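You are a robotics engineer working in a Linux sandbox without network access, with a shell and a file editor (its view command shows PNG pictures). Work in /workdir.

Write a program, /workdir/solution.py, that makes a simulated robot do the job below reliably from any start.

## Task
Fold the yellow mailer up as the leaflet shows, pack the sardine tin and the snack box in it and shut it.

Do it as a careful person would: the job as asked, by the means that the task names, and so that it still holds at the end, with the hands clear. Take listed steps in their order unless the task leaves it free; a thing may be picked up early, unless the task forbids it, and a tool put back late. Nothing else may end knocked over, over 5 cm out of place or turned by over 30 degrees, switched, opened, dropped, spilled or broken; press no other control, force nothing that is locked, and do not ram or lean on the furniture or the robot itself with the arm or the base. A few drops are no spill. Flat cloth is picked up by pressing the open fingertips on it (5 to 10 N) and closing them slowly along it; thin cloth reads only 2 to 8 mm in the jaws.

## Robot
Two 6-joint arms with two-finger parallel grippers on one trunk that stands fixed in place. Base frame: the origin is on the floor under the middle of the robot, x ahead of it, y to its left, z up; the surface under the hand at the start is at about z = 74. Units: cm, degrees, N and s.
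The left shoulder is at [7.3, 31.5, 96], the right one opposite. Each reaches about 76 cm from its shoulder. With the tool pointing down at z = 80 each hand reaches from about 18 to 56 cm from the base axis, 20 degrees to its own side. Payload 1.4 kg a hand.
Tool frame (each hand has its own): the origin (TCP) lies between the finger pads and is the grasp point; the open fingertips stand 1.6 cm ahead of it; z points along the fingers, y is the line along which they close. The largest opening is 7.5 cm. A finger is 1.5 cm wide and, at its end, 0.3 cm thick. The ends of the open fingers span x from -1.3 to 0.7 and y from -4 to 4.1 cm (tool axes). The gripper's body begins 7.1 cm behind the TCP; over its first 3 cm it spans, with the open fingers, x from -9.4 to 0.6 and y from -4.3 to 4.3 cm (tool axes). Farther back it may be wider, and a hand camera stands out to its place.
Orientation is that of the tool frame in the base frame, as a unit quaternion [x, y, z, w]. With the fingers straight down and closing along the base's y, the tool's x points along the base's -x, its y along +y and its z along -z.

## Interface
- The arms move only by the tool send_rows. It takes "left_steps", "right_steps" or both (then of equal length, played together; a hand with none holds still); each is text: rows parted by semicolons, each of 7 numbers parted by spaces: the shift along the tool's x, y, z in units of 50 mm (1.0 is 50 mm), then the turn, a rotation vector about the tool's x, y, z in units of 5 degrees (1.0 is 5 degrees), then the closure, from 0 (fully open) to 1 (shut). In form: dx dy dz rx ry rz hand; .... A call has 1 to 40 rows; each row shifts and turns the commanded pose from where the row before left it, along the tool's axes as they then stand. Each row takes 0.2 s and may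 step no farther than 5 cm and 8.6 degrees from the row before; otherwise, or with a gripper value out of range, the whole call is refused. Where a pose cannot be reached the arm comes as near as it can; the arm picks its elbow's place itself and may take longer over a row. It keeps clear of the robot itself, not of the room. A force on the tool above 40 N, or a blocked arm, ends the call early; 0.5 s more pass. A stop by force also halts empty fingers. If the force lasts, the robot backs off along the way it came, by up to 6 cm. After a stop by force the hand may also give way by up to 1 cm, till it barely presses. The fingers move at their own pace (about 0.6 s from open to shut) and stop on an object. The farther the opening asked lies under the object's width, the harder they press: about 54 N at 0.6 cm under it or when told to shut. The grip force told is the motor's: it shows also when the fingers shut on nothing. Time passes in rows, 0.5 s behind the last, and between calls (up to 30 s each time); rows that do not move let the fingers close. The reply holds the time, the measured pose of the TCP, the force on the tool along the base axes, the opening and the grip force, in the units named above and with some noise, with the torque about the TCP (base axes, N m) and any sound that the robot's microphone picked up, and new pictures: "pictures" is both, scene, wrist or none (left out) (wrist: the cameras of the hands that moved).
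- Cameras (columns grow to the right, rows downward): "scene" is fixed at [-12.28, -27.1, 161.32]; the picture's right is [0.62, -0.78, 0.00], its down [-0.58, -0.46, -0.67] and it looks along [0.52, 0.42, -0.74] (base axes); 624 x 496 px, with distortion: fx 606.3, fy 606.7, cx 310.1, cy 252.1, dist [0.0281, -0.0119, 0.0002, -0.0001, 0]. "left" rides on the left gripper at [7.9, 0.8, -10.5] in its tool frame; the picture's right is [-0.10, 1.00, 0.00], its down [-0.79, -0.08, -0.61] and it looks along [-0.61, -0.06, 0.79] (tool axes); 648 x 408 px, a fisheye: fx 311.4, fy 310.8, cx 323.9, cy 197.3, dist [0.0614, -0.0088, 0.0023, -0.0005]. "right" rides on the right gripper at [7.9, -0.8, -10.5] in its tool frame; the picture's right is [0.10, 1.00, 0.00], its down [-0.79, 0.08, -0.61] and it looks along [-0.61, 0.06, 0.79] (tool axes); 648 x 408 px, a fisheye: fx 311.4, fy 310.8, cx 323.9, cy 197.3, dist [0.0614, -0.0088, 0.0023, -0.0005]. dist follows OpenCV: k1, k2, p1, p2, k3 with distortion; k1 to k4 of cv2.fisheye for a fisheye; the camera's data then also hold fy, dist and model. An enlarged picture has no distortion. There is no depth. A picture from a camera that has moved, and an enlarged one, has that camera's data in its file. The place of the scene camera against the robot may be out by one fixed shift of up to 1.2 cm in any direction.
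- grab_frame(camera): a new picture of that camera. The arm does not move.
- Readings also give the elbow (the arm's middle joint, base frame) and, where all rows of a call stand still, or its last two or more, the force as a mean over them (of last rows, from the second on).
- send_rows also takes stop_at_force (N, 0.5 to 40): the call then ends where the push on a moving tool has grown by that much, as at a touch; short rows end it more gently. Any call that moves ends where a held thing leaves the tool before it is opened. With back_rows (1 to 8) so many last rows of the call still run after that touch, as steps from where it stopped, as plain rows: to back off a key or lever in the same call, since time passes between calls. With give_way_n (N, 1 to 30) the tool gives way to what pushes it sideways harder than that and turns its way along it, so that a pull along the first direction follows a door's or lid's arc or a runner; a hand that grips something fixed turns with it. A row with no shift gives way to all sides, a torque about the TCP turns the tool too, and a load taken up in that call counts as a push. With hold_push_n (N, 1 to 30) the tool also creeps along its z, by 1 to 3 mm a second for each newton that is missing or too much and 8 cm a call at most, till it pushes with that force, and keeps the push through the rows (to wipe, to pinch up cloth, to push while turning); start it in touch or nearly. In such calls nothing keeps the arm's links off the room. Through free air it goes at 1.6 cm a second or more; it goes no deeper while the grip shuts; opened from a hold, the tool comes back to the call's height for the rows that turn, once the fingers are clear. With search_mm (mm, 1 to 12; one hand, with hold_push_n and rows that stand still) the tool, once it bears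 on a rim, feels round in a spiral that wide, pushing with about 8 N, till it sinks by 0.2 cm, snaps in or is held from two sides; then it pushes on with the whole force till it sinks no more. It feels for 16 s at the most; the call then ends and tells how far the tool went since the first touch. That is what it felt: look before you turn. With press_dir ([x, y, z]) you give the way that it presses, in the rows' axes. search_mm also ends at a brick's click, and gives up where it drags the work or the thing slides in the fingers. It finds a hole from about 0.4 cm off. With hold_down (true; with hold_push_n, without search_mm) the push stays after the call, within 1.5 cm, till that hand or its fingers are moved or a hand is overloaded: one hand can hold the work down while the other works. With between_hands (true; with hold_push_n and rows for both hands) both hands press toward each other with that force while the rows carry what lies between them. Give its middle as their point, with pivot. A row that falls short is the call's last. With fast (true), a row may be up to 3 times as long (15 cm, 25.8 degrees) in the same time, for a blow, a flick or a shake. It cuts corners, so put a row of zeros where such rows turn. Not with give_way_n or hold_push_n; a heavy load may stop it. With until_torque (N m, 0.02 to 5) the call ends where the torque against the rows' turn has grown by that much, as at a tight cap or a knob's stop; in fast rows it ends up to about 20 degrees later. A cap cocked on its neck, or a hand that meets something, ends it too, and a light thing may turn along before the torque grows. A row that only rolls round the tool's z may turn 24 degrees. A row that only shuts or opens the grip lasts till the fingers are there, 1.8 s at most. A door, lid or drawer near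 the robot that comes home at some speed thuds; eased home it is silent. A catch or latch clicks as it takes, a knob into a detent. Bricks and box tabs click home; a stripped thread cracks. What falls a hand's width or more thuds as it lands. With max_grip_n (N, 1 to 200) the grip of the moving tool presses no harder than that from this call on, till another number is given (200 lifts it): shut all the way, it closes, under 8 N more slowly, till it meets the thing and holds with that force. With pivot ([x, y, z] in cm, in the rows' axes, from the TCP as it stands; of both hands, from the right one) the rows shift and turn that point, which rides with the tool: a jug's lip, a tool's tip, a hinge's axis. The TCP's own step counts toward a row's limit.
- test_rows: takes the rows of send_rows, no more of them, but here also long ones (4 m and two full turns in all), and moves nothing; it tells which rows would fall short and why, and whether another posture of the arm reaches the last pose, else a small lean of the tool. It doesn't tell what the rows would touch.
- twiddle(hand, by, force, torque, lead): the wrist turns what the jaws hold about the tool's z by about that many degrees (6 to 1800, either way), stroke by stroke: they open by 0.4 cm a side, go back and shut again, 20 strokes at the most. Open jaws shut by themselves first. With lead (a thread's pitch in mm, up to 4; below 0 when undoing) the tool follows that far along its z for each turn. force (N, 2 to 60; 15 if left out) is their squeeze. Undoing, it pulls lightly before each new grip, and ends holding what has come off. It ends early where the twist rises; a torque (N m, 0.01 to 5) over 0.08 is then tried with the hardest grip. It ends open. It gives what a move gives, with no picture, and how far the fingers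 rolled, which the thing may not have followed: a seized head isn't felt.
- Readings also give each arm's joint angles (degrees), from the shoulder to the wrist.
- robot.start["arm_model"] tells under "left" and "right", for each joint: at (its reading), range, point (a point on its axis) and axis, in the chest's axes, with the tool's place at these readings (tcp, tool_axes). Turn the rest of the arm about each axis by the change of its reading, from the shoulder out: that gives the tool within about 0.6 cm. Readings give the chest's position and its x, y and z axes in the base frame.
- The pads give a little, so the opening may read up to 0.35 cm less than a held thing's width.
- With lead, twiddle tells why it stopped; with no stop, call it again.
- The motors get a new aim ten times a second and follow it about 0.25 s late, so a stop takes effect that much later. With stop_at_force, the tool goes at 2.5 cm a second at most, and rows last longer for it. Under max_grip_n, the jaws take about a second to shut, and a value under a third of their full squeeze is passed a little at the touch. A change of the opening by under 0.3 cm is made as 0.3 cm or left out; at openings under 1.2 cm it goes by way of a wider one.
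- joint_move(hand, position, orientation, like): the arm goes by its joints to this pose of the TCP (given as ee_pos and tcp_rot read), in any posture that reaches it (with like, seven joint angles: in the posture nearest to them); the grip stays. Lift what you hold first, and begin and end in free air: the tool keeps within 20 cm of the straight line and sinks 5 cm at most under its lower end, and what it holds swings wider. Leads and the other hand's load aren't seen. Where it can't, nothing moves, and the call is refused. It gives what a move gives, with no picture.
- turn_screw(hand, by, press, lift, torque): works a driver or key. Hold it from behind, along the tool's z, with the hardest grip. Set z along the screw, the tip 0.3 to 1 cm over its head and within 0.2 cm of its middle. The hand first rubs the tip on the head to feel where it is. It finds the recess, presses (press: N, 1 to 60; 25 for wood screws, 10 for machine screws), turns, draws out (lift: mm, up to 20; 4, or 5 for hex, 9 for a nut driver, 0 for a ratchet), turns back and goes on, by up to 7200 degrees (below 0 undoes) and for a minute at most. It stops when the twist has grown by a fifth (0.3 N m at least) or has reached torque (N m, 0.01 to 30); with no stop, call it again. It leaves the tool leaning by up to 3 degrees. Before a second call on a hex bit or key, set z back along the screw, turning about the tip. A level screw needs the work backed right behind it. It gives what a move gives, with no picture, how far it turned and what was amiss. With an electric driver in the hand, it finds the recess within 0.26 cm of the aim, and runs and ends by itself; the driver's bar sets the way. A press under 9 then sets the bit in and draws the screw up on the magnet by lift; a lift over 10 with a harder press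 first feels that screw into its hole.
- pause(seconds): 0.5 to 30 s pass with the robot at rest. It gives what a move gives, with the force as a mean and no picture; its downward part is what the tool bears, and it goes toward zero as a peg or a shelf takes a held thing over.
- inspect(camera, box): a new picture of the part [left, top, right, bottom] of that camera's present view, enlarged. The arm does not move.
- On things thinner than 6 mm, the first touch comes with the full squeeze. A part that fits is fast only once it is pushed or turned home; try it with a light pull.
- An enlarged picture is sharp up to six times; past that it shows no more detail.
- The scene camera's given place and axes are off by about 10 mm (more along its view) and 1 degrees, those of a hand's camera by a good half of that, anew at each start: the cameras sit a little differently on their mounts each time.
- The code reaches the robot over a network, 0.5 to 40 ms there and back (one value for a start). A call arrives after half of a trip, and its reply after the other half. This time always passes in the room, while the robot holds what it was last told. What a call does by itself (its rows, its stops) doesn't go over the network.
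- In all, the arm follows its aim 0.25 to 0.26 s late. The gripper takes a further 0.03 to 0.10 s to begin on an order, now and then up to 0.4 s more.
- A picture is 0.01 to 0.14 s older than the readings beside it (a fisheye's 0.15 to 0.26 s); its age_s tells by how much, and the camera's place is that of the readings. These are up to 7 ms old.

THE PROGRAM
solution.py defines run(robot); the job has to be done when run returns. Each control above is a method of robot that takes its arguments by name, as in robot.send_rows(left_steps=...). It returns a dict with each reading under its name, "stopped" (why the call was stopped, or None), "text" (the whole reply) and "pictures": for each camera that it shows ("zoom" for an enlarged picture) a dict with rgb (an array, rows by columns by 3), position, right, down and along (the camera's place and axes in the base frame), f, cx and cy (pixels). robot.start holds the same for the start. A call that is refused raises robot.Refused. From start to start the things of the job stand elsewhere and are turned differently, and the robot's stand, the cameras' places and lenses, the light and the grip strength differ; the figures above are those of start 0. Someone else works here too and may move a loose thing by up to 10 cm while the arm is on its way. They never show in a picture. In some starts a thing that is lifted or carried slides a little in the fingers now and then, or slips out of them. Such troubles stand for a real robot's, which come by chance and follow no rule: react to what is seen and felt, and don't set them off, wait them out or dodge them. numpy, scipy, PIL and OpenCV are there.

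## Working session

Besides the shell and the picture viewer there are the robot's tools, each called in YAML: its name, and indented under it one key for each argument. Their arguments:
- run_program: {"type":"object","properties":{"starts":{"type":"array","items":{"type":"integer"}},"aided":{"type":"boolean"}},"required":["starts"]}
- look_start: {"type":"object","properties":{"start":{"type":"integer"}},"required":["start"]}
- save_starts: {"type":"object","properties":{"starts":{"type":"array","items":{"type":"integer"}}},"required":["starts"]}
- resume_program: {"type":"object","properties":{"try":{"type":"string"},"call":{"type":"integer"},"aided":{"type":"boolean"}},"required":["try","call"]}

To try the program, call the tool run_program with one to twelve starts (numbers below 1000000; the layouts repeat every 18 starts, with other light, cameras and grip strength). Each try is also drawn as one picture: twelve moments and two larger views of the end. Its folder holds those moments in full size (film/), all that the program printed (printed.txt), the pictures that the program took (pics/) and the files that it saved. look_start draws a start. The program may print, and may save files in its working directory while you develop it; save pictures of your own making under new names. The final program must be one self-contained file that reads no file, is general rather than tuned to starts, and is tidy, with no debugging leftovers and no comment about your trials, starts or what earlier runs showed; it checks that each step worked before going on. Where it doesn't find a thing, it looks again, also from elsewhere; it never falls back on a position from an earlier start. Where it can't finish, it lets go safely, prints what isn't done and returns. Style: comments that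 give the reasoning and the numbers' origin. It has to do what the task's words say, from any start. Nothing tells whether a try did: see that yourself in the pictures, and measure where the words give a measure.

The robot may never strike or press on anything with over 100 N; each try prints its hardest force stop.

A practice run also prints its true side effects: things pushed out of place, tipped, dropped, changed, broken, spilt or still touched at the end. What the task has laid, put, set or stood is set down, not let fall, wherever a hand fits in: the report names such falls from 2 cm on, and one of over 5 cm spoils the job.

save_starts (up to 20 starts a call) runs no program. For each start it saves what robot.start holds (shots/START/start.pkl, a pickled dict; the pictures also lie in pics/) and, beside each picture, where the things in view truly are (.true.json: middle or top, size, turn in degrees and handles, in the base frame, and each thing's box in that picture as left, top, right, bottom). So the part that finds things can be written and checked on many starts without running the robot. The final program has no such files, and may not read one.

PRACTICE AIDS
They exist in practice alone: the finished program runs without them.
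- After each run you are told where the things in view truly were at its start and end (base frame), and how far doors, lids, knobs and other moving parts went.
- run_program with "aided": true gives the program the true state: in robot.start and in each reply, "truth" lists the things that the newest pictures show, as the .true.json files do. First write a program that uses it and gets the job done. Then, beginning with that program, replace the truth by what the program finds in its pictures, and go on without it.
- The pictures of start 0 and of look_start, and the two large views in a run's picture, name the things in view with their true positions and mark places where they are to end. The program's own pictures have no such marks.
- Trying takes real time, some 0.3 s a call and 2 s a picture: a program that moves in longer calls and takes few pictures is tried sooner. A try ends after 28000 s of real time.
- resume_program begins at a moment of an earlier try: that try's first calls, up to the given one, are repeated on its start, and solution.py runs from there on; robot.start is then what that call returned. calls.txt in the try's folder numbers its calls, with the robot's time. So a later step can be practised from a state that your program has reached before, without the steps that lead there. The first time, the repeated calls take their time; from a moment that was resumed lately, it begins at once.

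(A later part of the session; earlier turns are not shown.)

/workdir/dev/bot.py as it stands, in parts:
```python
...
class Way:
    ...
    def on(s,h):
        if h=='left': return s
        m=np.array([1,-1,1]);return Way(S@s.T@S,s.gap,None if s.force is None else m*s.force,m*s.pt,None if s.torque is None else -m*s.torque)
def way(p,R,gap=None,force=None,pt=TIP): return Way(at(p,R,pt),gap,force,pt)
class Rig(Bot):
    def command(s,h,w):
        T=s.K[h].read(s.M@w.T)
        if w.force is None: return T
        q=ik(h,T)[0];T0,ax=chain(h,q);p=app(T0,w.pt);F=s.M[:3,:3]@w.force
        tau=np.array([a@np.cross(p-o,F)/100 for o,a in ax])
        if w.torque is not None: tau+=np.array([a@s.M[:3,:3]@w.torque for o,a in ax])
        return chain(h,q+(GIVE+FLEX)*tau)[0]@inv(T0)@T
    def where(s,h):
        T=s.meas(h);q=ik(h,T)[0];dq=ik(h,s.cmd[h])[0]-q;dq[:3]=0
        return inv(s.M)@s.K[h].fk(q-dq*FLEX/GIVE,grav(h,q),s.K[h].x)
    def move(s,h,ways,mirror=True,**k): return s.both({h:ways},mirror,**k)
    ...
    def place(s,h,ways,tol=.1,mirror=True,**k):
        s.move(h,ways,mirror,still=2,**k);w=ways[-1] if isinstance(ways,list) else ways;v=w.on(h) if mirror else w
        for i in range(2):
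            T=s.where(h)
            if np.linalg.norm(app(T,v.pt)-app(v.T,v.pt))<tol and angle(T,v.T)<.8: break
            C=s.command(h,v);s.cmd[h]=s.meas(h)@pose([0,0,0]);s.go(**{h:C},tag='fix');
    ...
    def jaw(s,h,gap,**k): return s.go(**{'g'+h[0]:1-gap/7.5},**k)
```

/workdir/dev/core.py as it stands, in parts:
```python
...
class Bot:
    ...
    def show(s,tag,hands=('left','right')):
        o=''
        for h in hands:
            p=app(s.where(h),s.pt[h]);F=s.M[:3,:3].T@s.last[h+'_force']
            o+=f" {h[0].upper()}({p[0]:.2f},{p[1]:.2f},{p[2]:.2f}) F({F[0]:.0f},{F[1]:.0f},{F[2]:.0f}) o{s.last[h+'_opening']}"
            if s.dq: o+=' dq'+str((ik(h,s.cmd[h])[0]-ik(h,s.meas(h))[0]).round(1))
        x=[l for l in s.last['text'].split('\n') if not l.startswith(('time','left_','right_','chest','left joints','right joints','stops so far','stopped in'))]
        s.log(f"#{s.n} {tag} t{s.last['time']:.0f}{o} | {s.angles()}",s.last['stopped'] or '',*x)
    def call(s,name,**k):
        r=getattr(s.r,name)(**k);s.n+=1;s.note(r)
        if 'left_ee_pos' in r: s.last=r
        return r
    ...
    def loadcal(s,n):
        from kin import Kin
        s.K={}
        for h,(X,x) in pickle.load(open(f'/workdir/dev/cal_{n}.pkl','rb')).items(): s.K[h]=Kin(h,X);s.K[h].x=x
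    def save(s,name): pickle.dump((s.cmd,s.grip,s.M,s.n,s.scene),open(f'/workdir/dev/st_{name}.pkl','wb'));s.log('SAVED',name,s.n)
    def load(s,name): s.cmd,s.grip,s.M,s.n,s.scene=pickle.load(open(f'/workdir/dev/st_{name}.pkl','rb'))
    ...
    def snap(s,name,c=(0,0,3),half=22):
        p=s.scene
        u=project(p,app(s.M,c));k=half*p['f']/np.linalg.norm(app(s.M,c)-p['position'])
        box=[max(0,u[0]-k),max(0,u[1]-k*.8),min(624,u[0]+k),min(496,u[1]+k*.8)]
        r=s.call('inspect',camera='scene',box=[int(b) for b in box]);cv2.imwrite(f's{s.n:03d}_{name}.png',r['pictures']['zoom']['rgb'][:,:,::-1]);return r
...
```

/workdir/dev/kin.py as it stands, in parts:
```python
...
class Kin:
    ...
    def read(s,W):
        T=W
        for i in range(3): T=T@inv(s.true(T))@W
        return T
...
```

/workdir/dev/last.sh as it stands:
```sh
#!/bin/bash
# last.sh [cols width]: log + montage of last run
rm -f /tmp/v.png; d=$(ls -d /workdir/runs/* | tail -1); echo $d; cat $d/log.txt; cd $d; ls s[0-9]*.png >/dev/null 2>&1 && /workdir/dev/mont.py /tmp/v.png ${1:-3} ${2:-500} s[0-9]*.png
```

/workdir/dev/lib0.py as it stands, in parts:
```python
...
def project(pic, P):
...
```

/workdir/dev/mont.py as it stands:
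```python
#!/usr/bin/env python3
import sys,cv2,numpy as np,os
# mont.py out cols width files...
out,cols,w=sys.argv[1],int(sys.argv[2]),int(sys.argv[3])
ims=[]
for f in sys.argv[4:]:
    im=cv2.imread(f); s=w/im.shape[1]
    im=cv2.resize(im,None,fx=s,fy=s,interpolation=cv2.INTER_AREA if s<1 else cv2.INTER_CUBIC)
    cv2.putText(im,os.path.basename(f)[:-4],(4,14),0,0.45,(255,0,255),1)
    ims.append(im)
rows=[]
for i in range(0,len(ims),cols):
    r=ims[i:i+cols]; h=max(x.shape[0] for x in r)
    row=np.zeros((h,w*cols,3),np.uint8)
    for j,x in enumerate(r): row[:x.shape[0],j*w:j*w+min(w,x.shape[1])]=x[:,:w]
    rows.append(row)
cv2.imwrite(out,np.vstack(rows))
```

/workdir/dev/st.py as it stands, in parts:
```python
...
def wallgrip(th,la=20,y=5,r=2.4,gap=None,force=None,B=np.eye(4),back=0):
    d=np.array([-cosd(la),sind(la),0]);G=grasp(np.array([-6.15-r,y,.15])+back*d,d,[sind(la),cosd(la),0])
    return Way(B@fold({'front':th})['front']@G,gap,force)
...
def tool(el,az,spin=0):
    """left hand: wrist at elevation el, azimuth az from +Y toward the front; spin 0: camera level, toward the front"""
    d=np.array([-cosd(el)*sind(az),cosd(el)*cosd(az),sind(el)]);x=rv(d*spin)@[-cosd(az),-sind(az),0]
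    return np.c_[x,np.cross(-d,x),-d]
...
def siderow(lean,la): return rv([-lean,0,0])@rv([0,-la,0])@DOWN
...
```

resume_program:
  try: "039_start15"
  call: 141
  aided: true

```text
start 15: the program ran to its end; ended at 295 s after 29 calls; force stops 0; side effects: mailer front is still touched; picture: runs/042_start15/film.png
truly, at the start (base frame, cm): yellow mailer middle [41.2, 0.2, 74.1], turned -81.0 degrees; sardine tin middle [54.1, 31.5, 75.0], turned -29.0 degrees; yellow mailer inside top [41.6, 0.2, 74.3], turned -81.0 degrees; snack box middle [59.5, -28.3, 75.0], turned 142.0 degrees; saltine stack middle [50.2, 48.2, 78.3], turned -83.0 degrees; tomato paste can middle [50.2, 57.0, 78.3], turned -83.0 degrees; saltine stack middle [59.0, 57.0, 78.3], turned -97.0 degrees; salsa jar middle [59.0, 48.2, 78.0], turned -97.0 degrees; drying sachet pack middle [54.2, -51.0, 79.2], turned -83.0 degrees; storage caddy middle [56.2, 74.5, 77.0], turned -90.0 degrees; yellow mailer left inner wall middle [38.1, 20.4, 74.1], turned to 0.0 degrees (shut 90.0, open 0.0); tomato paste can middle [67.8, 48.2, 78.3], turned -97.0 degrees; salsa jar middle [67.8, 57.0, 78.0], turned -83.0 degrees; yellow mailer right inner wall middle [44.4, -20.0, 74.1], turned to 0.0 degrees (shut 90.0, open 0.0); yellow mailer left wall top middle [38.6, 17.0, 74.1], turned to 0.0 degrees (shut 90.0, open 0.0); yellow mailer right front ear middle [34.1, -13.8, 74.1], turned to -0.0 degrees (shut 90.0, open 0.0)
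truly, at the end (base frame, cm): yellow mailer middle [39.6, -0.2, 74.1], turned -89.0 degrees; sardine tin middle [54.1, 31.5, 75.0], turned -29.0 degrees; yellow mailer inside top [40.0, -0.2, 74.3], turned -89.0 degrees; snack box middle [49.8, -24.4, 75.0], turned 108.0 degrees; yellow mailer front wall middle [33.4, -0.3, 77.3], turned to 88.7 degrees (shut 90.0, open 0.0); yellow mailer left front ear middle [33.3, 12.5, 77.2], turned to 0.0 degrees (shut 90.0, open 0.0); yellow mailer left outer wall middle [39.5, 13.3, 74.2], turned to 0.5 degrees (shut 90.0, open 0.0); yellow mailer left wall top middle [39.5, 16.8, 74.2], turned to 1.2 degrees (shut 90.0, open 0.0); yellow mailer right wall top middle [39.8, -14.5, 79.4], turned to 47.4 degrees (shut 90.0, open 0.0); yellow mailer back wall middle [46.2, -0.1, 77.3], turned to 82.3 degrees (shut 90.0, open 0.0); yellow mailer left back ear middle [46.1, 12.6, 77.1], turned to -1.2 degrees (shut 90.0, open 0.0); yellow mailer right inner wall middle [39.8, -12.1, 81.7], turned to 40.9 degrees (shut 90.0, open 0.0); yellow mailer right lid wing middle [47.5, -11.7, 86.4], turned to 1.4 degrees (shut 90.0, open 0.0); yellow mailer left inner wall middle [39.4, 20.2, 74.3], turned to 0.1 degrees (shut 90.0, open 0.0); yellow mailer right front ear middle [36.3, -10.3, 77.2], turned to 88.4 degrees (shut 90.0, open 0.0); yellow mailer right outer wall middle [39.8, -12.5, 76.6], turned to 50.6 degrees (shut 90.0, open 0.0)
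truly, parts that move: yellow mailer left inner wall turns from 90 (shut) to 0 (open) degrees: 0 at the start, 0 to 0.1 on the way, 0.1 at the end; yellow mailer right inner wall turns from 90 (shut) to 0 (open) degrees: 0 at the start, 0 to 80.9 on the way, 40.9 at the end; yellow mailer left wall top turns from 90 (shut) to 0 (open) degrees: 0 at the start, 0 to 4.6 on the way, 1.2 at the end; yellow mailer right front ear turns from 90 (shut) to 0 (open) degrees: -0 at the start, -0 to 90.1 on the way, 88.4 at the end; yellow mailer right outer wall turns from 90 (shut) to 0 (open) degrees: 0 at the start, 0 to 90.4 on the way, 50.6 at the end; yellow mailer front wall turns from 90 (shut) to 0 (open) degrees: 89.7 at the start, 88.7 to 89.9 on the way, 88.7 at the end; yellow mailer right wall top turns from 90 (shut) to 0 (open) degrees: -0 at the start, -0 to 89.9 on the way, 47.4 at the end; yellow mailer left front ear turns from 90 (shut) to 0 (open) degrees: 0 at the start, 0 to 0 on the way, 0 at the end
```

```bash
cd /workdir; dev/last.sh 3 500 | cut -c1-220 | grep -v fix
```

```text
/workdir/runs/042_start15
#142 behind t254 R(9.57,-8.52,3.68) F(-3,1,1) o0.0 | BW=73 FW=90 RBE=90 RFE=88 RWING=1 M=[39.4, 0.2, 74.1],1,t0 
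#143 push7.2 t256 R(6.68,-8.53,3.39) F(3,-0,-1) o0.0 | BW=92 FW=90 RBE=90 RFE=88 RWING=1 M=[39.3, 0.1, 74.2],1,t0 
#144 push6.6 t257 R(6.49,-8.54,3.42) F(5,-0,-2) o0.0 | BW=92 FW=90 RBE=90 RFE=88 RWING=1 M=[39.2, 0.1, 74.2],0,t0 
#145 push6.1 t259 R(6.16,-8.58,3.55) F(3,-0,-0) o0.0 | BW=92 FW=90 RBE=90 RFE=88 RWING=1 M=[39.0, -0.1, 74.2],-1,t0 
#146 held t264 R(6.16,-8.56,3.55) F(3,-1,-1) o0.0 | BW=92 FW=90 RBE=90 RFE=88 RWING=1 M=[39.0, -0.1, 74.2],-1,t0 
#147 off t267 R(9.07,-17.89,3.82) F(-3,3,2) o0.0 | BW=84 FW=90 LBE=-1 RBE=90 RFE=88 RWING=1 M=[39.1, -0.1, 74.1],-1,t0 
#148 near t269 R(-1.57,-27.94,7.91) F(1,0,1) o0.0 | BW=84 FW=90 LBE=-1 RFE=88 M=[39.1, -0.1, 74.2],0,t0 
#149 heel t270 L(-6.19,5.18,3.84) F(0,-2,6) o0.22 | BW=83 FW=89 LBE=-1 LOW=2 LWT=5 RFE=88 M=[39.2, 0.1, 75.9],0,t7 
#150 low t272 R(-1.39,-27.09,1.36) F(0,-0,1) o0.0 | BW=83 FW=89 LBE=-1 LOW=2 LWT=5 RFE=88 M=[39.2, 0.1, 75.9],0,t7 
#153 under t274 R(-1.70,-21.35,1.02) F(1,-1,-2) o0.0 | BW=83 FW=89 LBE=-1 LOW=2 LWT=5 RBE=90 RFE=88 M=[39.2, 0.1, 75.9],0,t7 
#154 s20 t276 L(-5.86,4.30,3.09) F(-0,4,6) o0.22 R(-1.15,-21.87,1.66) F(3,-3,-3) o0.0 | BW=82 FW=89 LBE=-1 LWT=1 RBE=90 RFE=88 RIW=7 ROW=10 RWT=7 M=[39.7, -0.1, 74.4],1,t1 
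#155 s40/0 t277 R(-1.33,-19.58,6.04) F(3,-1,-2) o0.0 | BW=82 FW=89 LBE=-1 LWT=1 RBE=90 RFE=88 RIW=10 RWING=1 ROW=28 RWT=10 M=[39.7, -0.1, 74.4],1,t1 
#156 s65/0 t278 R(-1.43,-15.79,9.10) F(0,-0,-2) o0.0 | BW=82 FW=89 LBE=-1 LWT=1 RBE=90 RFE=88 RIW=6 RWING=1 ROW=58 RWT=7 M=[39.7, -0.1, 74.4],1,t1 
#157 s90/0 t280 R(-1.45,-10.96,10.70) F(1,-2,0) o3.01 | BW=82 FW=89 LBE=-1 LWT=1 RBE=90 RFE=89 RIW=6 RWING=1 ROW=87 RWT=6 M=[39.7, -0.1, 74.4],1,t1 
#158 s90/30 t281 R(-1.58,-8.65,10.75) F(-3,-3,0) o6.01 | BW=82 FW=89 LBE=-1 LWT=1 RBE=90 RFE=90 RIW=13 RWING=1 ROW=90 RWT=19 M=[39.7, -0.1, 74.4],1,t1 
#159 s90/60 t282 R(-1.56,-6.86,9.26) F(2,-2,1) o6.54 | BW=82 FW=89 LBE=-1 LWT=1 RBE=90 RFE=90 RIW=14 RWING=1 ROW=90 RWT=47 M=[39.7, -0.1, 74.4],1,t1 
#160 s90/85 t282 R(-1.51,-6.03,7.76) F(1,-3,2) o6.54 | BW=83 FW=89 LWT=1 RBE=90 RFE=90 RIW=16 RWING=1 ROW=90 RWT=66 M=[39.7, -0.1, 74.4],1,t1 
#161 s90/105 t284 R(-1.33,-5.68,6.50) F(-1,-1,3) o6.04 | BW=83 FW=89 LWT=1 RBE=90 RFE=90 RIW=26 RWING=1 ROW=90 RWT=72 M=[39.7, -0.1, 74.4],1,t1 
#162 s90/130 t285 R(-1.10,-6.22,4.97) F(-1,-1,3) o4.77 | BW=84 FW=89 LWT=1 RBE=90 RFE=90 RIW=38 RWING=1 ROW=90 RWT=81 M=[39.7, -0.1, 74.4],1,t1 
#163 s90/155 t286 R(-1.00,-7.71,3.74) F(-1,-2,4) o3.07 | BW=84 FW=89 LBE=-1 LWT=1 RBE=90 RFE=90 RIW=57 RWING=1 ROW=90 RWT=88 M=[39.7, -0.1, 74.4],1,t1 
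#164 s90/172 t287 R(-1.03,-8.89,3.38) F(-3,-2,7) o1.92 | BW=84 FW=89 LBE=-1 LWT=1 RBE=90 RFE=90 RIW=73 RWING=1 ROW=90 RWT=90 M=[39.7, -0.1, 74.3],1,t1 
SAVED h 164
#165 close t288 R(-1.03,-8.87,3.40) F(-2,-4,6) o1.64 | BW=84 FW=89 LBE=-1 LWT=1 RBE=89 RFE=90 RIW=81 RWING=1 ROW=89 RWT=85 M=[39.7, 0.0, 74.1],1,t0 
#167 open t290 R(-0.86,-8.44,3.41) F(-1,-0,4) o2.94 | BW=84 FW=89 LBE=-1 LWT=1 RBE=89 RFE=89 RIW=69 RWING=1 ROW=88 RWT=82 M=[39.7, 0.0, 74.1],1,t0 
#168 up t291 R(-0.88,-9.34,10.97) F(2,1,-0) o2.94 | BW=82 FW=89 LWT=1 RBE=89 RFE=88 RIW=41 RWING=1 ROW=51 RWT=47 M=[39.6, -0.2, 74.1],1,t0 
#169  t294 R(-1.11,-24.01,13.70) F(-2,2,-1) o0.0 | BW=82 FW=89 LBE=-1 LWT=1 RFE=88 RIW=41 RWING=1 ROW=51 RWT=47 M=[39.6, -0.2, 74.1],1,t0 
```

```bash
cd /workdir/dev
cat > exp.py <<'E'
from st import *
def run(robot):
    b=Rig(robot);b.load('h');b.loadcal(15);h='left';g='right';la=42
    G=lambda th,**k:wallgrip(th,la,5,**k)
    R=siderow(0,20)
    p=b.cam(h,'left')
    u=project(p,app(b.K[h].read(np.eye(4)@b.M@b.where(h))@inv(b.where(h)),[0,-8.5,.5]));b.log(u)
    b.move(g,way([-1.2,9.3,2.5],R,3.2),tag='open',still=2)
    b.move(g,way([-1.2,9.3,.9],R,3.2),tag='low',still=2,step=.7)
    b.move(g,way([-1.2,9.9,.9],R,0),tag='close',still=5);b.log(b.last['right_grasp_force'])
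    b.snap('close',(0,-8,2),10)
    b.call('pause',seconds=4);b.show('held',(g,))
    for a in(10,-10,0): b.move(g,way([-1.2,9.9,1.0],siderow(a,20),0),tag=f'tilt{a}',still=3,turn=3)
    b.move(g,way([-1.2,9.9,2.0],siderow(0,20),0),tag=f'up',still=3,turn=3)
    b.move(g,way([-1.2,9.9,1.0],siderow(0,20),0),tag=f'dn',still=3,turn=3)
    b.jaw(g,3,still=3,tag='open');b.snap('open',(0,-8,2),10)
E

```

```text
(no output)
```

resume_program:
  try: "042_start15"
  call: 164
  aided: true

```text
start 15: the program ran to its end; ended at 306 s after 13 calls; force stops 0; side effects: mailer front is still touched; picture: runs/043_start15/film.png
truly, at the start (base frame, cm): yellow mailer middle [41.2, 0.2, 74.1], turned -81.0 degrees; sardine tin middle [54.1, 31.5, 75.0], turned -29.0 degrees; yellow mailer inside top [41.6, 0.2, 74.3], turned -81.0 degrees; snack box middle [59.5, -28.3, 75.0], turned 142.0 degrees; saltine stack middle [50.2, 48.2, 78.3], turned -83.0 degrees; tomato paste can middle [50.2, 57.0, 78.3], turned -83.0 degrees; saltine stack middle [59.0, 57.0, 78.3], turned -97.0 degrees; salsa jar middle [59.0, 48.2, 78.0], turned -97.0 degrees; drying sachet pack middle [54.2, -51.0, 79.2], turned -83.0 degrees; storage caddy middle [56.2, 74.5, 77.0], turned -90.0 degrees; yellow mailer left inner wall middle [38.1, 20.4, 74.1], turned to 0.0 degrees (shut 90.0, open 0.0); tomato paste can middle [67.8, 48.2, 78.3], turned -97.0 degrees; salsa jar middle [67.8, 57.0, 78.0], turned -83.0 degrees; yellow mailer right inner wall middle [44.4, -20.0, 74.1], turned to 0.0 degrees (shut 90.0, open 0.0); yellow mailer left wall top middle [38.6, 17.0, 74.1], turned to 0.0 degrees (shut 90.0, open 0.0); yellow mailer right front ear middle [34.1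, -13.8, 74.1], turned to -0.0 degrees (shut 90.0, open 0.0)
truly, at the end (base frame, cm): yellow mailer middle [39.9, -0.1, 74.1], turned -89.0 degrees; sardine tin middle [54.1, 31.5, 75.0], turned -29.0 degrees; yellow mailer inside top [40.3, -0.1, 74.3], turned -89.0 degrees; snack box middle [49.8, -24.4, 75.0], turned 108.0 degrees; yellow mailer right front ear middle [36.5, -10.1, 77.3], turned to 89.6 degrees (shut 90.0, open 0.0); yellow mailer right outer wall middle [40.0, -10.4, 77.3], turned to 89.9 degrees (shut 90.0, open 0.0); yellow mailer right inner wall middle [40.0, -9.7, 77.6], turned to 109.3 degrees (shut 90.0, open 0.0); yellow mailer right wall top middle [40.0, -10.1, 80.6], turned to 69.4 degrees (shut 90.0, open 0.0); yellow mailer right back ear middle [43.8, -10.1, 77.5], turned to 89.6 degrees (shut 90.0, open 0.0); yellow mailer front wall middle [33.6, -0.2, 77.3], turned to 87.9 degrees (shut 90.0, open 0.0); yellow mailer left front ear middle [33.5, 12.6, 77.2], turned to 0.0 degrees (shut 90.0, open 0.0); yellow mailer left outer wall middle [39.8, 13.4, 74.2], turned to 0.8 degrees (shut 90.0, open 0.0); yellow mailer back wall middle [46.4, 0.0, 77.3], turned to 83.3 degrees (shut 90.0, open 0.0); yellow mailer left wall top middle [39.7, 16.9, 74.2], turned to 1.2 degrees (shut 90.0, open 0.0); yellow mailer right lid wing middle [47.5, -11.6, 86.5], turned to 1.4 degrees (shut 90.0, open 0.0); yellow mailer left back ear middle [46.3, 12.7, 77.1], turned to -1.1 degrees (shut 90.0, open 0.0)
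truly, parts that move: yellow mailer left inner wall turns from 90 (shut) to 0 (open) degrees: 0 at the start, 0 to 0.1 on the way, 0.1 at the end; yellow mailer right inner wall turns from 90 (shut) to 0 (open) degrees: 0 at the start, 0 to 113.7 on the way, 109.3 at the end; yellow mailer left wall top turns from 90 (shut) to 0 (open) degrees: 0 at the start, 0 to 4.6 on the way, 1.2 at the end; yellow mailer right front ear turns from 90 (shut) to 0 (open) degrees: -0 at the start, -0 to 90.1 on the way, 89.6 at the end; yellow mailer right outer wall turns from 90 (shut) to 0 (open) degrees: 0 at the start, 0 to 90.4 on the way, 89.9 at the end; yellow mailer front wall turns from 90 (shut) to 0 (open) degrees: 89.7 at the start, 87.9 to 89.9 on the way, 87.9 at the end; yellow mailer right wall top turns from 90 (shut) to 0 (open) degrees: -0 at the start, -0 to 91.7 on the way, 69.4 at the end; yellow mailer left front ear turns from 90 (shut) to 0 (open) degrees: 0 at the start, 0 to 0 on the way, 0 at the end
```

```bash
cd /workdir; dev/last.sh 3 600 | cut -c1-260 | grep -v fix
```

```text
/workdir/runs/043_start15
[398.70693416 170.71471616]
#166 open t288 R(-0.91,-9.15,2.77) F(-1,-1,2) o3.22 | BW=84 FW=89 LBE=-1 LWT=1 RBE=90 RFE=90 RIW=62 RWING=1 ROW=90 RWT=89 M=[39.8, -0.1, 74.3],1,t1 
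#167 low t290 R(-0.67,-9.17,1.38) F(0,0,3) o3.22 | BW=85 FW=89 LBE=-1 LWT=1 RBE=90 RFE=90 RIW=66 RWING=1 ROW=90 RWT=92 M=[39.8, -0.1, 74.3],1,t1 
#168 close t291 R(-0.64,-10.16,1.38) F(1,0,4) o0.84 | BW=84 FW=89 LBE=-1 LWT=1 RBE=90 RFE=90 RIW=111 RWING=1 ROW=90 RWT=69 M=[39.7, 0.0, 74.2],1,t0 
58.4
#170 held t296 R(-0.66,-10.16,1.38) F(2,-1,4) o0.84 | BW=84 FW=89 LBE=-1 LWT=1 RBE=90 RFE=90 RIW=111 RWING=1 ROW=90 RWT=69 M=[39.7, 0.0, 74.2],1,t0 
#171 tilt10 t298 R(-0.46,-11.18,1.47) F(1,6,7) o0.93 | BW=84 FW=89 LBE=-1 LWT=1 RBE=90 RFE=90 RIW=114 RWING=1 ROW=90 RWT=66 M=[39.9, -0.5, 74.5],0,t2 
#172 tilt-10 t300 R(-0.24,-9.79,2.07) F(-2,-12,6) o0.96 | BW=84 FW=88 LBE=-1 LOW=2 LWT=1 RBE=90 RFE=90 RIW=106 RWING=1 ROW=90 RWT=74 M=[40.2, 0.0, 74.6],2,t2 
#173 tilt0 t302 R(-0.48,-10.15,1.42) F(3,0,1) o0.84 | BW=84 FW=88 LBE=-1 LOW=1 LWT=1 RBE=90 RFE=90 RIW=109 RWING=1 ROW=90 RWT=71 M=[40.0, 0.0, 74.2],1,t0 
#174 up t304 R(-0.49,-10.15,1.55) F(2,1,-2) o0.84 | BW=84 FW=88 LBE=-1 LOW=1 LWT=1 RBE=90 RFE=90 RIW=110 RWING=1 ROW=90 RWT=71 M=[39.9, -0.1, 74.2],1,t0 
#175 dn t305 R(-0.59,-10.21,1.40) F(2,-1,3) o0.84 | BW=84 FW=88 LBE=-1 LOW=1 LWT=1 RBE=90 RFE=90 RIW=110 RWING=1 ROW=90 RWT=71 M=[39.9, -0.1, 74.2],0,t0 
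#176 open t306 R(-0.86,-10.01,1.19) F(0,-0,1) o3.04 | BW=83 FW=88 LBE=-1 LOW=1 LWT=1 RBE=90 RFE=90 RIW=109 RWING=1 ROW=90 RWT=69 M=[39.9, -0.1, 74.1],1,t0 
```

View /tmp/v.png

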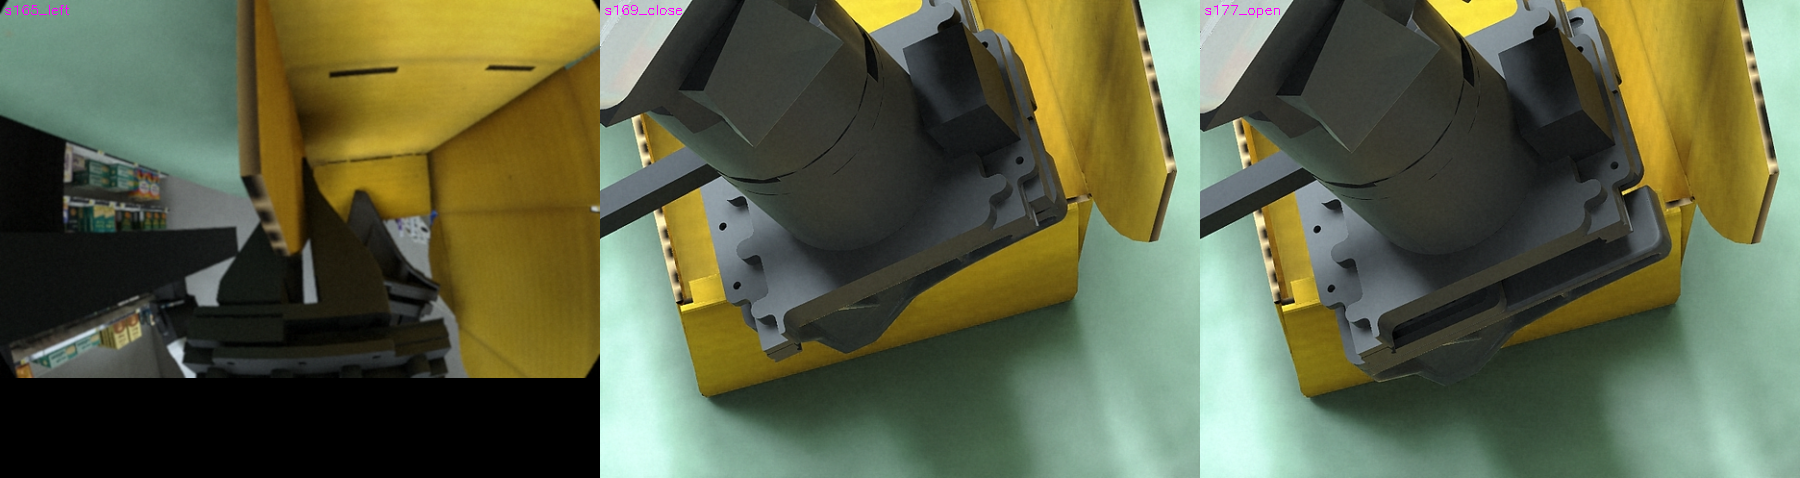

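```bash
cd /workdir/dev
cat > exp.py <<'E'
from st import *
def run(robot):
    b=Rig(robot);b.load('h');b.n=176;b.loadcal(15);h='left';g='right';la=42
    R=siderow(0,20);b.cmd[g]=b.command(g,way([-1.2,9.9,1.0],R).on(g));b.grip[g]=.6
    b.move(g,way([-1.2,10,8.5],R,3),tag='up',step=2)
    R=siderow(0,5)
    b.place(g,way([0,9.95,8],R,0),tag='above')
    for f in(3,8,14,20,28): b.move(g,way([0,9.95,6.6],R,0,[0,0,-f]),tag=f'press{f}',step=.5,still=3)
    b.cam(h,'left');b.snap('press',(0,-8,4),10)
    b.move(g,way([0,9.95,9],R,0),tag='up');b.move(g,way([-1,24,14],tool(42,0,-90),0));b.save('i');b.snap('end',(0,-8,4),10)
    b.call('pause',seconds=10);b.show('rest',(g,))
E

```

```text
(no output)
```

resume_program:
  try: "043_start15"
  call: 176
  aided: true

```text
start 15: the program ran to its end; ended at 337 s after 15 calls; force stops 0; side effects: mailer front is still touched; picture: runs/044_start15/film.png
truly, at the start (base frame, cm): yellow mailer middle [41.2, 0.2, 74.1], turned -81.0 degrees; sardine tin middle [54.1, 31.5, 75.0], turned -29.0 degrees; yellow mailer inside top [41.6, 0.2, 74.3], turned -81.0 degrees; snack box middle [59.5, -28.3, 75.0], turned 142.0 degrees; saltine stack middle [50.2, 48.2, 78.3], turned -83.0 degrees; tomato paste can middle [50.2, 57.0, 78.3], turned -83.0 degrees; saltine stack middle [59.0, 57.0, 78.3], turned -97.0 degrees; salsa jar middle [59.0, 48.2, 78.0], turned -97.0 degrees; drying sachet pack middle [54.2, -51.0, 79.2], turned -83.0 degrees; storage caddy middle [56.2, 74.5, 77.0], turned -90.0 degrees; yellow mailer left inner wall middle [38.1, 20.4, 74.1], turned to 0.0 degrees (shut 90.0, open 0.0); tomato paste can middle [67.8, 48.2, 78.3], turned -97.0 degrees; salsa jar middle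 [67.8, 57.0, 78.0], turned -83.0 degrees; yellow mailer right inner wall middle [44.4, -20.0, 74.1], turned to 0.0 degrees (shut 90.0, open 0.0); yellow mailer left wall top middle [38.6, 17.0, 74.1], turned to 0.0 degrees (shut 90.0, open 0.0); yellow mailer right front ear middle [34.1, -13.8, 74.1], turned to -0.0 degrees (shut 90.0, open 0.0)
truly, at the end (base frame, cm): yellow mailer middle [39.9, -0.1, 74.1], turned -89.0 degrees; sardine tin middle [54.1, 31.5, 75.0], turned -29.0 degrees; yellow mailer inside top [40.3, -0.1, 74.3], turned -89.0 degrees; snack box middle [49.8, -24.4, 75.0], turned 108.0 degrees; yellow mailer front wall middle [33.7, -0.2, 77.3], turned to 87.9 degrees (shut 90.0, open 0.0); yellow mailer left front ear middle [33.5, 12.6, 77.2], turned to 0.0 degrees (shut 90.0, open 0.0); yellow mailer left outer wall middle [39.8, 13.4, 74.2], turned to 0.8 degrees (shut 90.0, open 0.0); yellow mailer left wall top middle [39.7, 16.9, 74.2], turned to 1.2 degrees (shut 90.0, open 0.0); yellow mailer back wall middle [46.6, 0.0, 77.3], turned to 80.0 degrees (shut 90.0, open 0.0); yellow mailer right wall top middle [40.1, -14.3, 79.5], turned to 42.5 degrees (shut 90.0, open 0.0); yellow mailer left back ear middle [46.5, 12.7, 77.1], turned to -1.1 degrees (shut 90.0, open 0.0); yellow mailer right inner wall middle [40.1, -11.3, 80.8], turned to 66.3 degrees (shut 90.0, open 0.0); yellow mailer left inner wall middle [39.7, 20.3, 74.4], turned to 0.1 degrees (shut 90.0, open 0.0); yellow mailer right front ear middle [36.5, -10.2, 77.3], turned to 88.4 degrees (shut 90.0, open 0.0); yellow mailer right lid wing middle [48.6, -11.5, 86.3], turned to -1.5 degrees (shut 90.0, open 0.0); yellow mailer right outer wall middle [40.1, -12.4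, 76.6], turned to 51.8 degrees (shut 90.0, open 0.0)
truly, parts that move: yellow mailer left inner wall turns from 90 (shut) to 0 (open) degrees: 0 at the start, 0 to 0.1 on the way, 0.1 at the end; yellow mailer right inner wall turns from 90 (shut) to 0 (open) degrees: 0 at the start, 0 to 113.7 on the way, 66.3 at the end; yellow mailer left wall top turns from 90 (shut) to 0 (open) degrees: 0 at the start, 0 to 1.3 on the way, 1.2 at the end; yellow mailer right front ear turns from 90 (shut) to 0 (open) degrees: -0 at the start, -0 to 90 on the way, 88.4 at the end; yellow mailer right outer wall turns from 90 (shut) to 0 (open) degrees: 90 at the start, 51.8 to 90.4 on the way, 51.8 at the end; yellow mailer right wall top turns from 90 (shut) to 0 (open) degrees: 89.9 at the start, 41.1 to 91.7 on the way, 42.5 at the end; yellow mailer right back ear turns from 90 (shut) to 0 (open) degrees: 89.6 at the start, 84.5 to 90 on the way, 84.5 at the end; yellow mailer front wall turns from 90 (shut) to 0 (open) degrees: 88.7 at the start, 87.8 to 88.9 on the way, 87.9 at the end
```

```bash
cd /workdir; dev/last.sh 3 600 | cut -c1-300 | grep -v fix
```

```text
/workdir/runs/044_start15
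#177 up t308 R(-1.29,-10.18,8.05) F(-2,-1,-1) o3.04 | BW=83 FW=88 LOW=1 LWT=1 RBE=90 RFE=90 RIW=109 RWING=1 ROW=90 RWT=69 M=[39.9, -0.1, 74.1],1,t0 
#178 above t310 R(-0.19,-9.87,7.90) F(-1,-1,0) o0.0 | BW=83 FW=88 LOW=1 LWT=1 L=-2 RBE=90 RFE=90 RIW=109 ROW=90 RWT=69 M=[39.9, -0.1, 74.1],1,t0 
#181 press3 t313 R(0.93,-9.63,6.85) F(-1,1,3) o0.0 | BW=80 FW=88 LOW=1 LWT=1 L=-2 RBE=86 RFE=88 RIW=65 RWING=-2 ROW=68 RWT=46 M=[39.9, -0.1, 74.1],1,t0 
#182 press8 t315 R(0.92,-9.70,6.77) F(-3,-1,7) o0.0 | BW=80 FW=88 LOW=1 LWT=1 L=-2 RBE=85 RFE=88 RIW=65 RWING=-2 ROW=68 RWT=46 M=[39.9, -0.1, 74.1],1,t0  the right forearm leant on something, up to 6 N
#183 press14 t317 R(0.85,-9.58,6.66) F(-4,-2,11) o0.0 | BW=80 FW=88 LOW=1 LWT=1 L=-2 RBE=85 RFE=88 RIW=65 RWING=-2 ROW=68 RWT=46 M=[39.9, -0.1, 74.1],1,t0  the right forearm leant on something, up to 9 N
#184 press20 t319 R(0.82,-9.64,6.51) F(-2,0,17) o0.0 | BW=80 FW=88 LOW=1 LWT=1 L=-3 RBE=85 RFE=88 RIW=71 RWING=-2 ROW=68 RWT=42 M=[39.9, -0.1, 74.1],1,t0  the right forearm leant on something, up to 10 N
#185 press28 t321 R(0.53,-9.70,6.04) F(-3,0,24) o0.0 | BW=81 FW=88 LOW=1 LWT=1 L=-3 RBE=85 RFE=88 RIW=72 RWING=-2 ROW=69 RWT=41 M=[39.9, -0.1, 74.1],1,t0  the right forearm leant on something, up to 10 N
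#188 up t323 R(0.13,-10.07,8.60) F(5,4,-0) o0.0 | BW=80 FW=88 LOW=1 LWT=1 L=-2 RBE=84 RFE=88 RIW=66 RWING=-2 ROW=52 RWT=42 M=[39.9, -0.1, 74.1],1,t0  the right forearm leant on something, up to 10 N
#189  t326 R(-0.89,-24.03,14.06) F(4,0,-0) o0.0 | BW=80 FW=88 LBE=-1 LOW=1 LWT=1 RFE=88 RIW=66 RWING=-2 ROW=52 RWT=42 M=[39.9, -0.1, 74.1],1,t0 
SAVED i 189
#191 rest t337 R(-0.86,-24.04,14.05) F(-1,-0,0) o0.0 | BW=80 FW=88 LBE=-1 LOW=1 LWT=1 RFE=88 RIW=66 RWING=-2 ROW=52 RWT=42 M=[39.9, -0.1, 74.1],1,t0 
```

View /tmp/v.png

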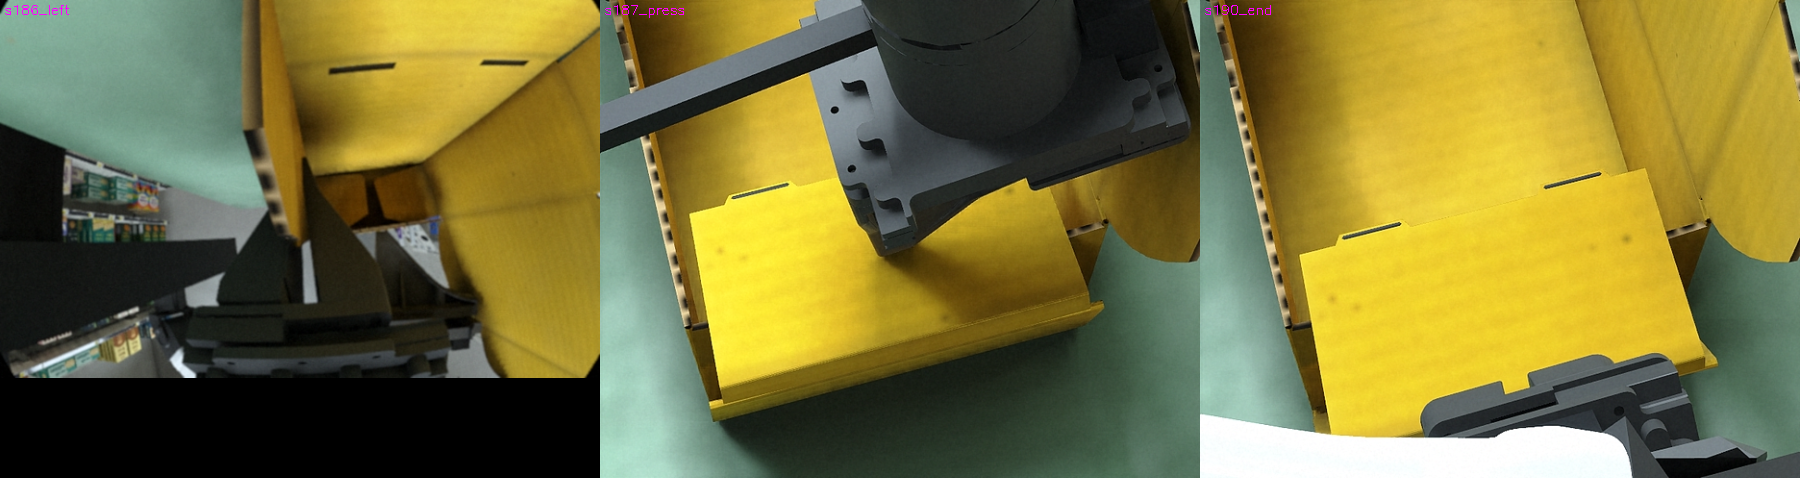

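```bash
cd /workdir/dev; grep fix ../runs/044*/log.txt | cut -c1-200; cat > exp.py <<'E'
from st import *
def run(robot):
    b=Rig(robot);b.load('h');b.loadcal(15);h='left';g='right';la=42
    R=siderow(0,20)
    b.move(g,way([-1.2,9.3,3.2],R,3.4),tag='open',still=2)
    R=siderow(0,45)
    b.move(g,way([2.5,9.2,2.6],R,3.4),tag='lean',still=2,step=1,turn=4)
    b.move(g,way([2.5,9.3,1.4],R,3.2),tag='low',still=2,step=.7)
    b.move(g,way([2.5,9.9,1.4],R,0),tag='close',still=5);b.log(b.last['right_grasp_force'])
    b.jaw(g,1.2,still=3,tag='ease');b.log(b.last['right_grasp_force'])
    P=[.6,0,-7.1]
    for f in(3,8,14,20,28):
        w=way([2.5,9.9,.8],R,1.2,[0,0,-f]);w.pt=np.array(P);b.move(g,w,tag=f'press{f}',step=.5,still=3)
    b.cam(h,'left');b.snap('press',(0,-8,4),14)
    b.move(g,way([2.5,9.9,1.8],R,3),tag='up');b.move(g,way([1,10,9],R,3),tag='up');b.move(g,way([-1,24,14],tool(42,0,-90),0));b.save('i');b.snap('end',(0,-8,4),14)
    b.call('pause',seconds=10);b.show('rest',(g,))
E

```

```text
#179 fix t311 R(-0.19,-10.02,7.96) F(-6,-2,-1) o0.0 | BW=83 FW=88 LOW=1 LWT=1 L=-2 RBE=90 RFE=90 RIW=109 ROW=90 RWT=69 M=[39.9, -0.1, 74.1],1,t0 
#180 fix t311 R(0.05,-9.84,7.87) F(3,1,1) o0.0 | BW=83 FW=88 LOW=1 LWT=1 L=-3 RBE=90 RFE=90 RIW=109 ROW=90 RWT=69 M=[39.9, -0.1, 74.1],1,t0 
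```

resume_program:
  try: "042_start15"
  call: 164
  aided: true

```text
start 15: the program ran to its end; ended at 324 s after 17 calls; force stops 0; side effects: mailer front is still touched; picture: runs/045_start15/film.png
truly, at the start (base frame, cm): yellow mailer middle [41.2, 0.2, 74.1], turned -81.0 degrees; sardine tin middle [54.1, 31.5, 75.0], turned -29.0 degrees; yellow mailer inside top [41.6, 0.2, 74.3], turned -81.0 degrees; snack box middle [59.5, -28.3, 75.0], turned 142.0 degrees; saltine stack middle [50.2, 48.2, 78.3], turned -83.0 degrees; tomato paste can middle [50.2, 57.0, 78.3], turned -83.0 degrees; saltine stack middle [59.0, 57.0, 78.3], turned -97.0 degrees; salsa jar middle [59.0, 48.2, 78.0], turned -97.0 degrees; drying sachet pack middle [54.2, -51.0, 79.2], turned -83.0 degrees; storage caddy middle [56.2, 74.5, 77.0], turned -90.0 degrees; yellow mailer left inner wall middle [38.1, 20.4, 74.1], turned to 0.0 degrees (shut 90.0, open 0.0); tomato paste can middle [67.8, 48.2, 78.3], turned -97.0 degrees; salsa jar middle [67.8, 57.0, 78.0], turned -83.0 degrees; yellow mailer right inner wall middle [44.4, -20.0, 74.1], turned to 0.0 degrees (shut 90.0, open 0.0); yellow mailer left wall top middle [38.6, 17.0, 74.1], turned to 0.0 degrees (shut 90.0, open 0.0); yellow mailer right front ear middle [34.1, -13.8, 74.1], turned to -0.0 degrees (shut 90.0, open 0.0)
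truly, at the end (base frame, cm): yellow mailer middle [39.9, -0.2, 74.2], turned -89.0 degrees; sardine tin middle [54.1, 31.5, 75.0], turned -29.0 degrees; yellow mailer inside top [40.3, -0.1, 74.3], turned -89.0 degrees; snack box middle [49.8, -24.4, 75.0], turned 108.0 degrees; yellow mailer front wall middle [33.7, -0.3, 77.3], turned to 88.2 degrees (shut 90.0, open 0.0); yellow mailer left front ear middle [33.5, 12.5, 77.2], turned to 0.0 degrees (shut 90.0, open 0.0); yellow mailer left outer wall middle [39.7, 13.3, 74.2], turned to 0.6 degrees (shut 90.0, open 0.0); yellow mailer left wall top middle [39.6, 16.8, 74.3], turned to 1.2 degrees (shut 90.0, open 0.0); yellow mailer back wall middle [46.2, 0.0, 77.3], turned to 87.9 degrees (shut 90.0, open 0.0); yellow mailer left back ear middle [46.0, 12.7, 77.2], turned to -1.1 degrees (shut 90.0, open 0.0); yellow mailer right lid wing middle [46.7, -11.6, 86.5], turned to 1.3 degrees (shut 90.0, open 0.0); yellow mailer left inner wall middle [39.5, 20.3, 74.4], turned to 0.1 degrees (shut 90.0, open 0.0); yellow mailer right front ear middle [36.6, -10.2, 77.3], turned to 89.5 degrees (shut 90.0, open 0.0); yellow mailer left lid wing middle [46.3, 11.5, 86.6], turned to 0.1 degrees (shut 90.0, open 0.0); yellow mailer lid middle [46.5, -0.1, 86.5], turned to 0.2 degrees (shut 90.0, open 0.0); yellow mailer right inner wall middle [40.1, -9.8, 77.3], turned to 86.5 degrees (shut 90.0, open 0.0)
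truly, parts that move: yellow mailer left inner wall turns from 90 (shut) to 0 (open) degrees: 0 at the start, 0 to 0.1 on the way, 0.1 at the end; yellow mailer right inner wall turns from 90 (shut) to 0 (open) degrees: 0 at the start, 0 to 107.7 on the way, 86.5 at the end; yellow mailer left wall top turns from 90 (shut) to 0 (open) degrees: 0 at the start, 0 to 1.3 on the way, 1.2 at the end; yellow mailer right front ear turns from 90 (shut) to 0 (open) degrees: -0 at the start, -0 to 89.9 on the way, 89.5 at the end; yellow mailer right outer wall turns from 90 (shut) to 0 (open) degrees: 90 at the start, 88.9 to 90.3 on the way, 89.6 at the end; yellow mailer right wall top turns from 90 (shut) to 0 (open) degrees: 89.9 at the start, 72.5 to 92.8 on the way, 92.8 at the end; yellow mailer right back ear turns from 90 (shut) to 0 (open) degrees: 89.6 at the start, 89.5 to 91.5 on the way, 89.5 at the end; yellow mailer front wall turns from 90 (shut) to 0 (open) degrees: 88.7 at the start, 88 to 88.7 on the way, 88.2 at the end
```

```bash
cd /workdir; dev/last.sh 3 600 | cut -c1-300 | grep -v fix
```

```text
/workdir/runs/045_start15
#165 open t288 R(-0.92,-9.11,3.32) F(-2,-1,2) o3.44 | BW=84 FW=89 LBE=-1 LWT=1 RBE=90 RFE=90 RIW=60 RWING=1 ROW=89 RWT=86 M=[39.8, -0.1, 74.3],1,t1 
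#166 lean t291 R(1.69,-9.25,2.04) F(-2,-2,2) o3.44 | BW=84 FW=88 LBE=-1 LWT=1 RBE=90 RFE=90 RIW=65 RWING=1 ROW=89 RWT=90 M=[40.0, -0.2, 74.4],1,t1 
#167 low t292 R(2.36,-9.44,1.46) F(-1,-0,3) o3.16 | BW=85 FW=88 LBE=-1 LWT=1 RBE=92 RFE=90 RIW=67 RWING=1 ROW=90 RWT=92 M=[40.0, -0.2, 74.4],1,t1 
#168 close t294 R(2.41,-10.14,1.56) F(-0,-2,4) o0.84 | BW=84 FW=88 LBE=-1 LWT=1 RBE=90 RFE=90 RIW=108 RWING=1 ROW=90 RWT=72 M=[40.1, 0.0, 74.2],1,t0 
46.5
#169 ease t295 R(2.54,-10.08,1.59) F(-1,-1,3) o1.15 | BW=84 FW=88 LBE=-1 LWT=1 RBE=90 RFE=90 RIW=102 RWING=1 ROW=90 RWT=77 M=[40.1, 0.0, 74.2],1,t0 
0.7
#170 press3 t297 R(-3.95,-10.01,7.20) F(-4,-2,11) o1.15 | BW=88 FW=88 LBE=-1 LWT=1 RBE=90 RFE=90 RIW=99 RWING=1 ROW=90 RWT=81 M=[40.1, 0.0, 74.2],1,t0  heard: click, click
#171 press8 t299 R(-3.86,-10.05,7.13) F(-3,-2,14) o1.15 | BW=88 FW=88 LBE=-1 LWT=1 RBE=90 RFE=90 RIW=93 RWING=1 ROW=90 RWT=86 M=[40.1, 0.0, 74.2],1,t0 
#172 press14 t302 R(-3.79,-10.04,6.99) F(-3,-2,22) o1.15 | BW=88 FW=88 LBE=-1 LWT=1 RBE=90 RFE=90 RIW=88 RWING=1 ROW=90 RWT=92 M=[40.1, 0.0, 74.2],2,t0 
#173 press20 t304 R(-3.90,-10.14,6.81) F(-3,-0,26) o1.15 | BW=88 FW=88 LBE=-1 LWT=1 RBE=90 RFE=90 RIW=87 RWING=1 ROW=90 RWT=92 M=[40.1, 0.0, 74.2],2,t0 
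#174 press28 t307 R(-4.07,-10.21,6.41) F(0,-0,32) o1.15 | BW=88 FW=88 LBE=-1 LWT=1 RBE=90 RFE=90 RIW=87 RWING=1 ROW=90 RWT=93 M=[40.1, 0.0, 74.2],1,t0 
#177 up t309 R(2.19,-9.75,1.40) F(3,0,1) o2.98 | BW=88 FW=88 LBE=-1 LWT=1 RBE=90 RFE=90 RIW=86 RWING=1 ROW=90 RWT=93 M=[40.0, -0.1, 74.2],1,t0 
#178 up t310 R(0.81,-10.12,8.66) F(1,1,-3) o2.98 | BW=88 FW=88 LWT=1 RBE=90 RFE=90 RIW=86 RWING=1 ROW=90 RWT=93 M=[40.0, -0.1, 74.2],1,t0 
#179  t314 R(-1.04,-23.99,13.73) F(-2,-0,-0) o0.0 | BW=88 FW=88 LBE=-1 LWT=1 RFE=90 RIW=86 RWING=1 M=[40.0, -0.1, 74.2],1,t0 
SAVED i 179
#181 rest t324 R(-1.01,-24.00,13.73) F(-1,1,1) o0.0 | BW=88 FW=88 LBE=-1 LWT=1 RFE=90 RIW=86 RWING=1 M=[39.9, -0.2, 74.2],1,t0 
```

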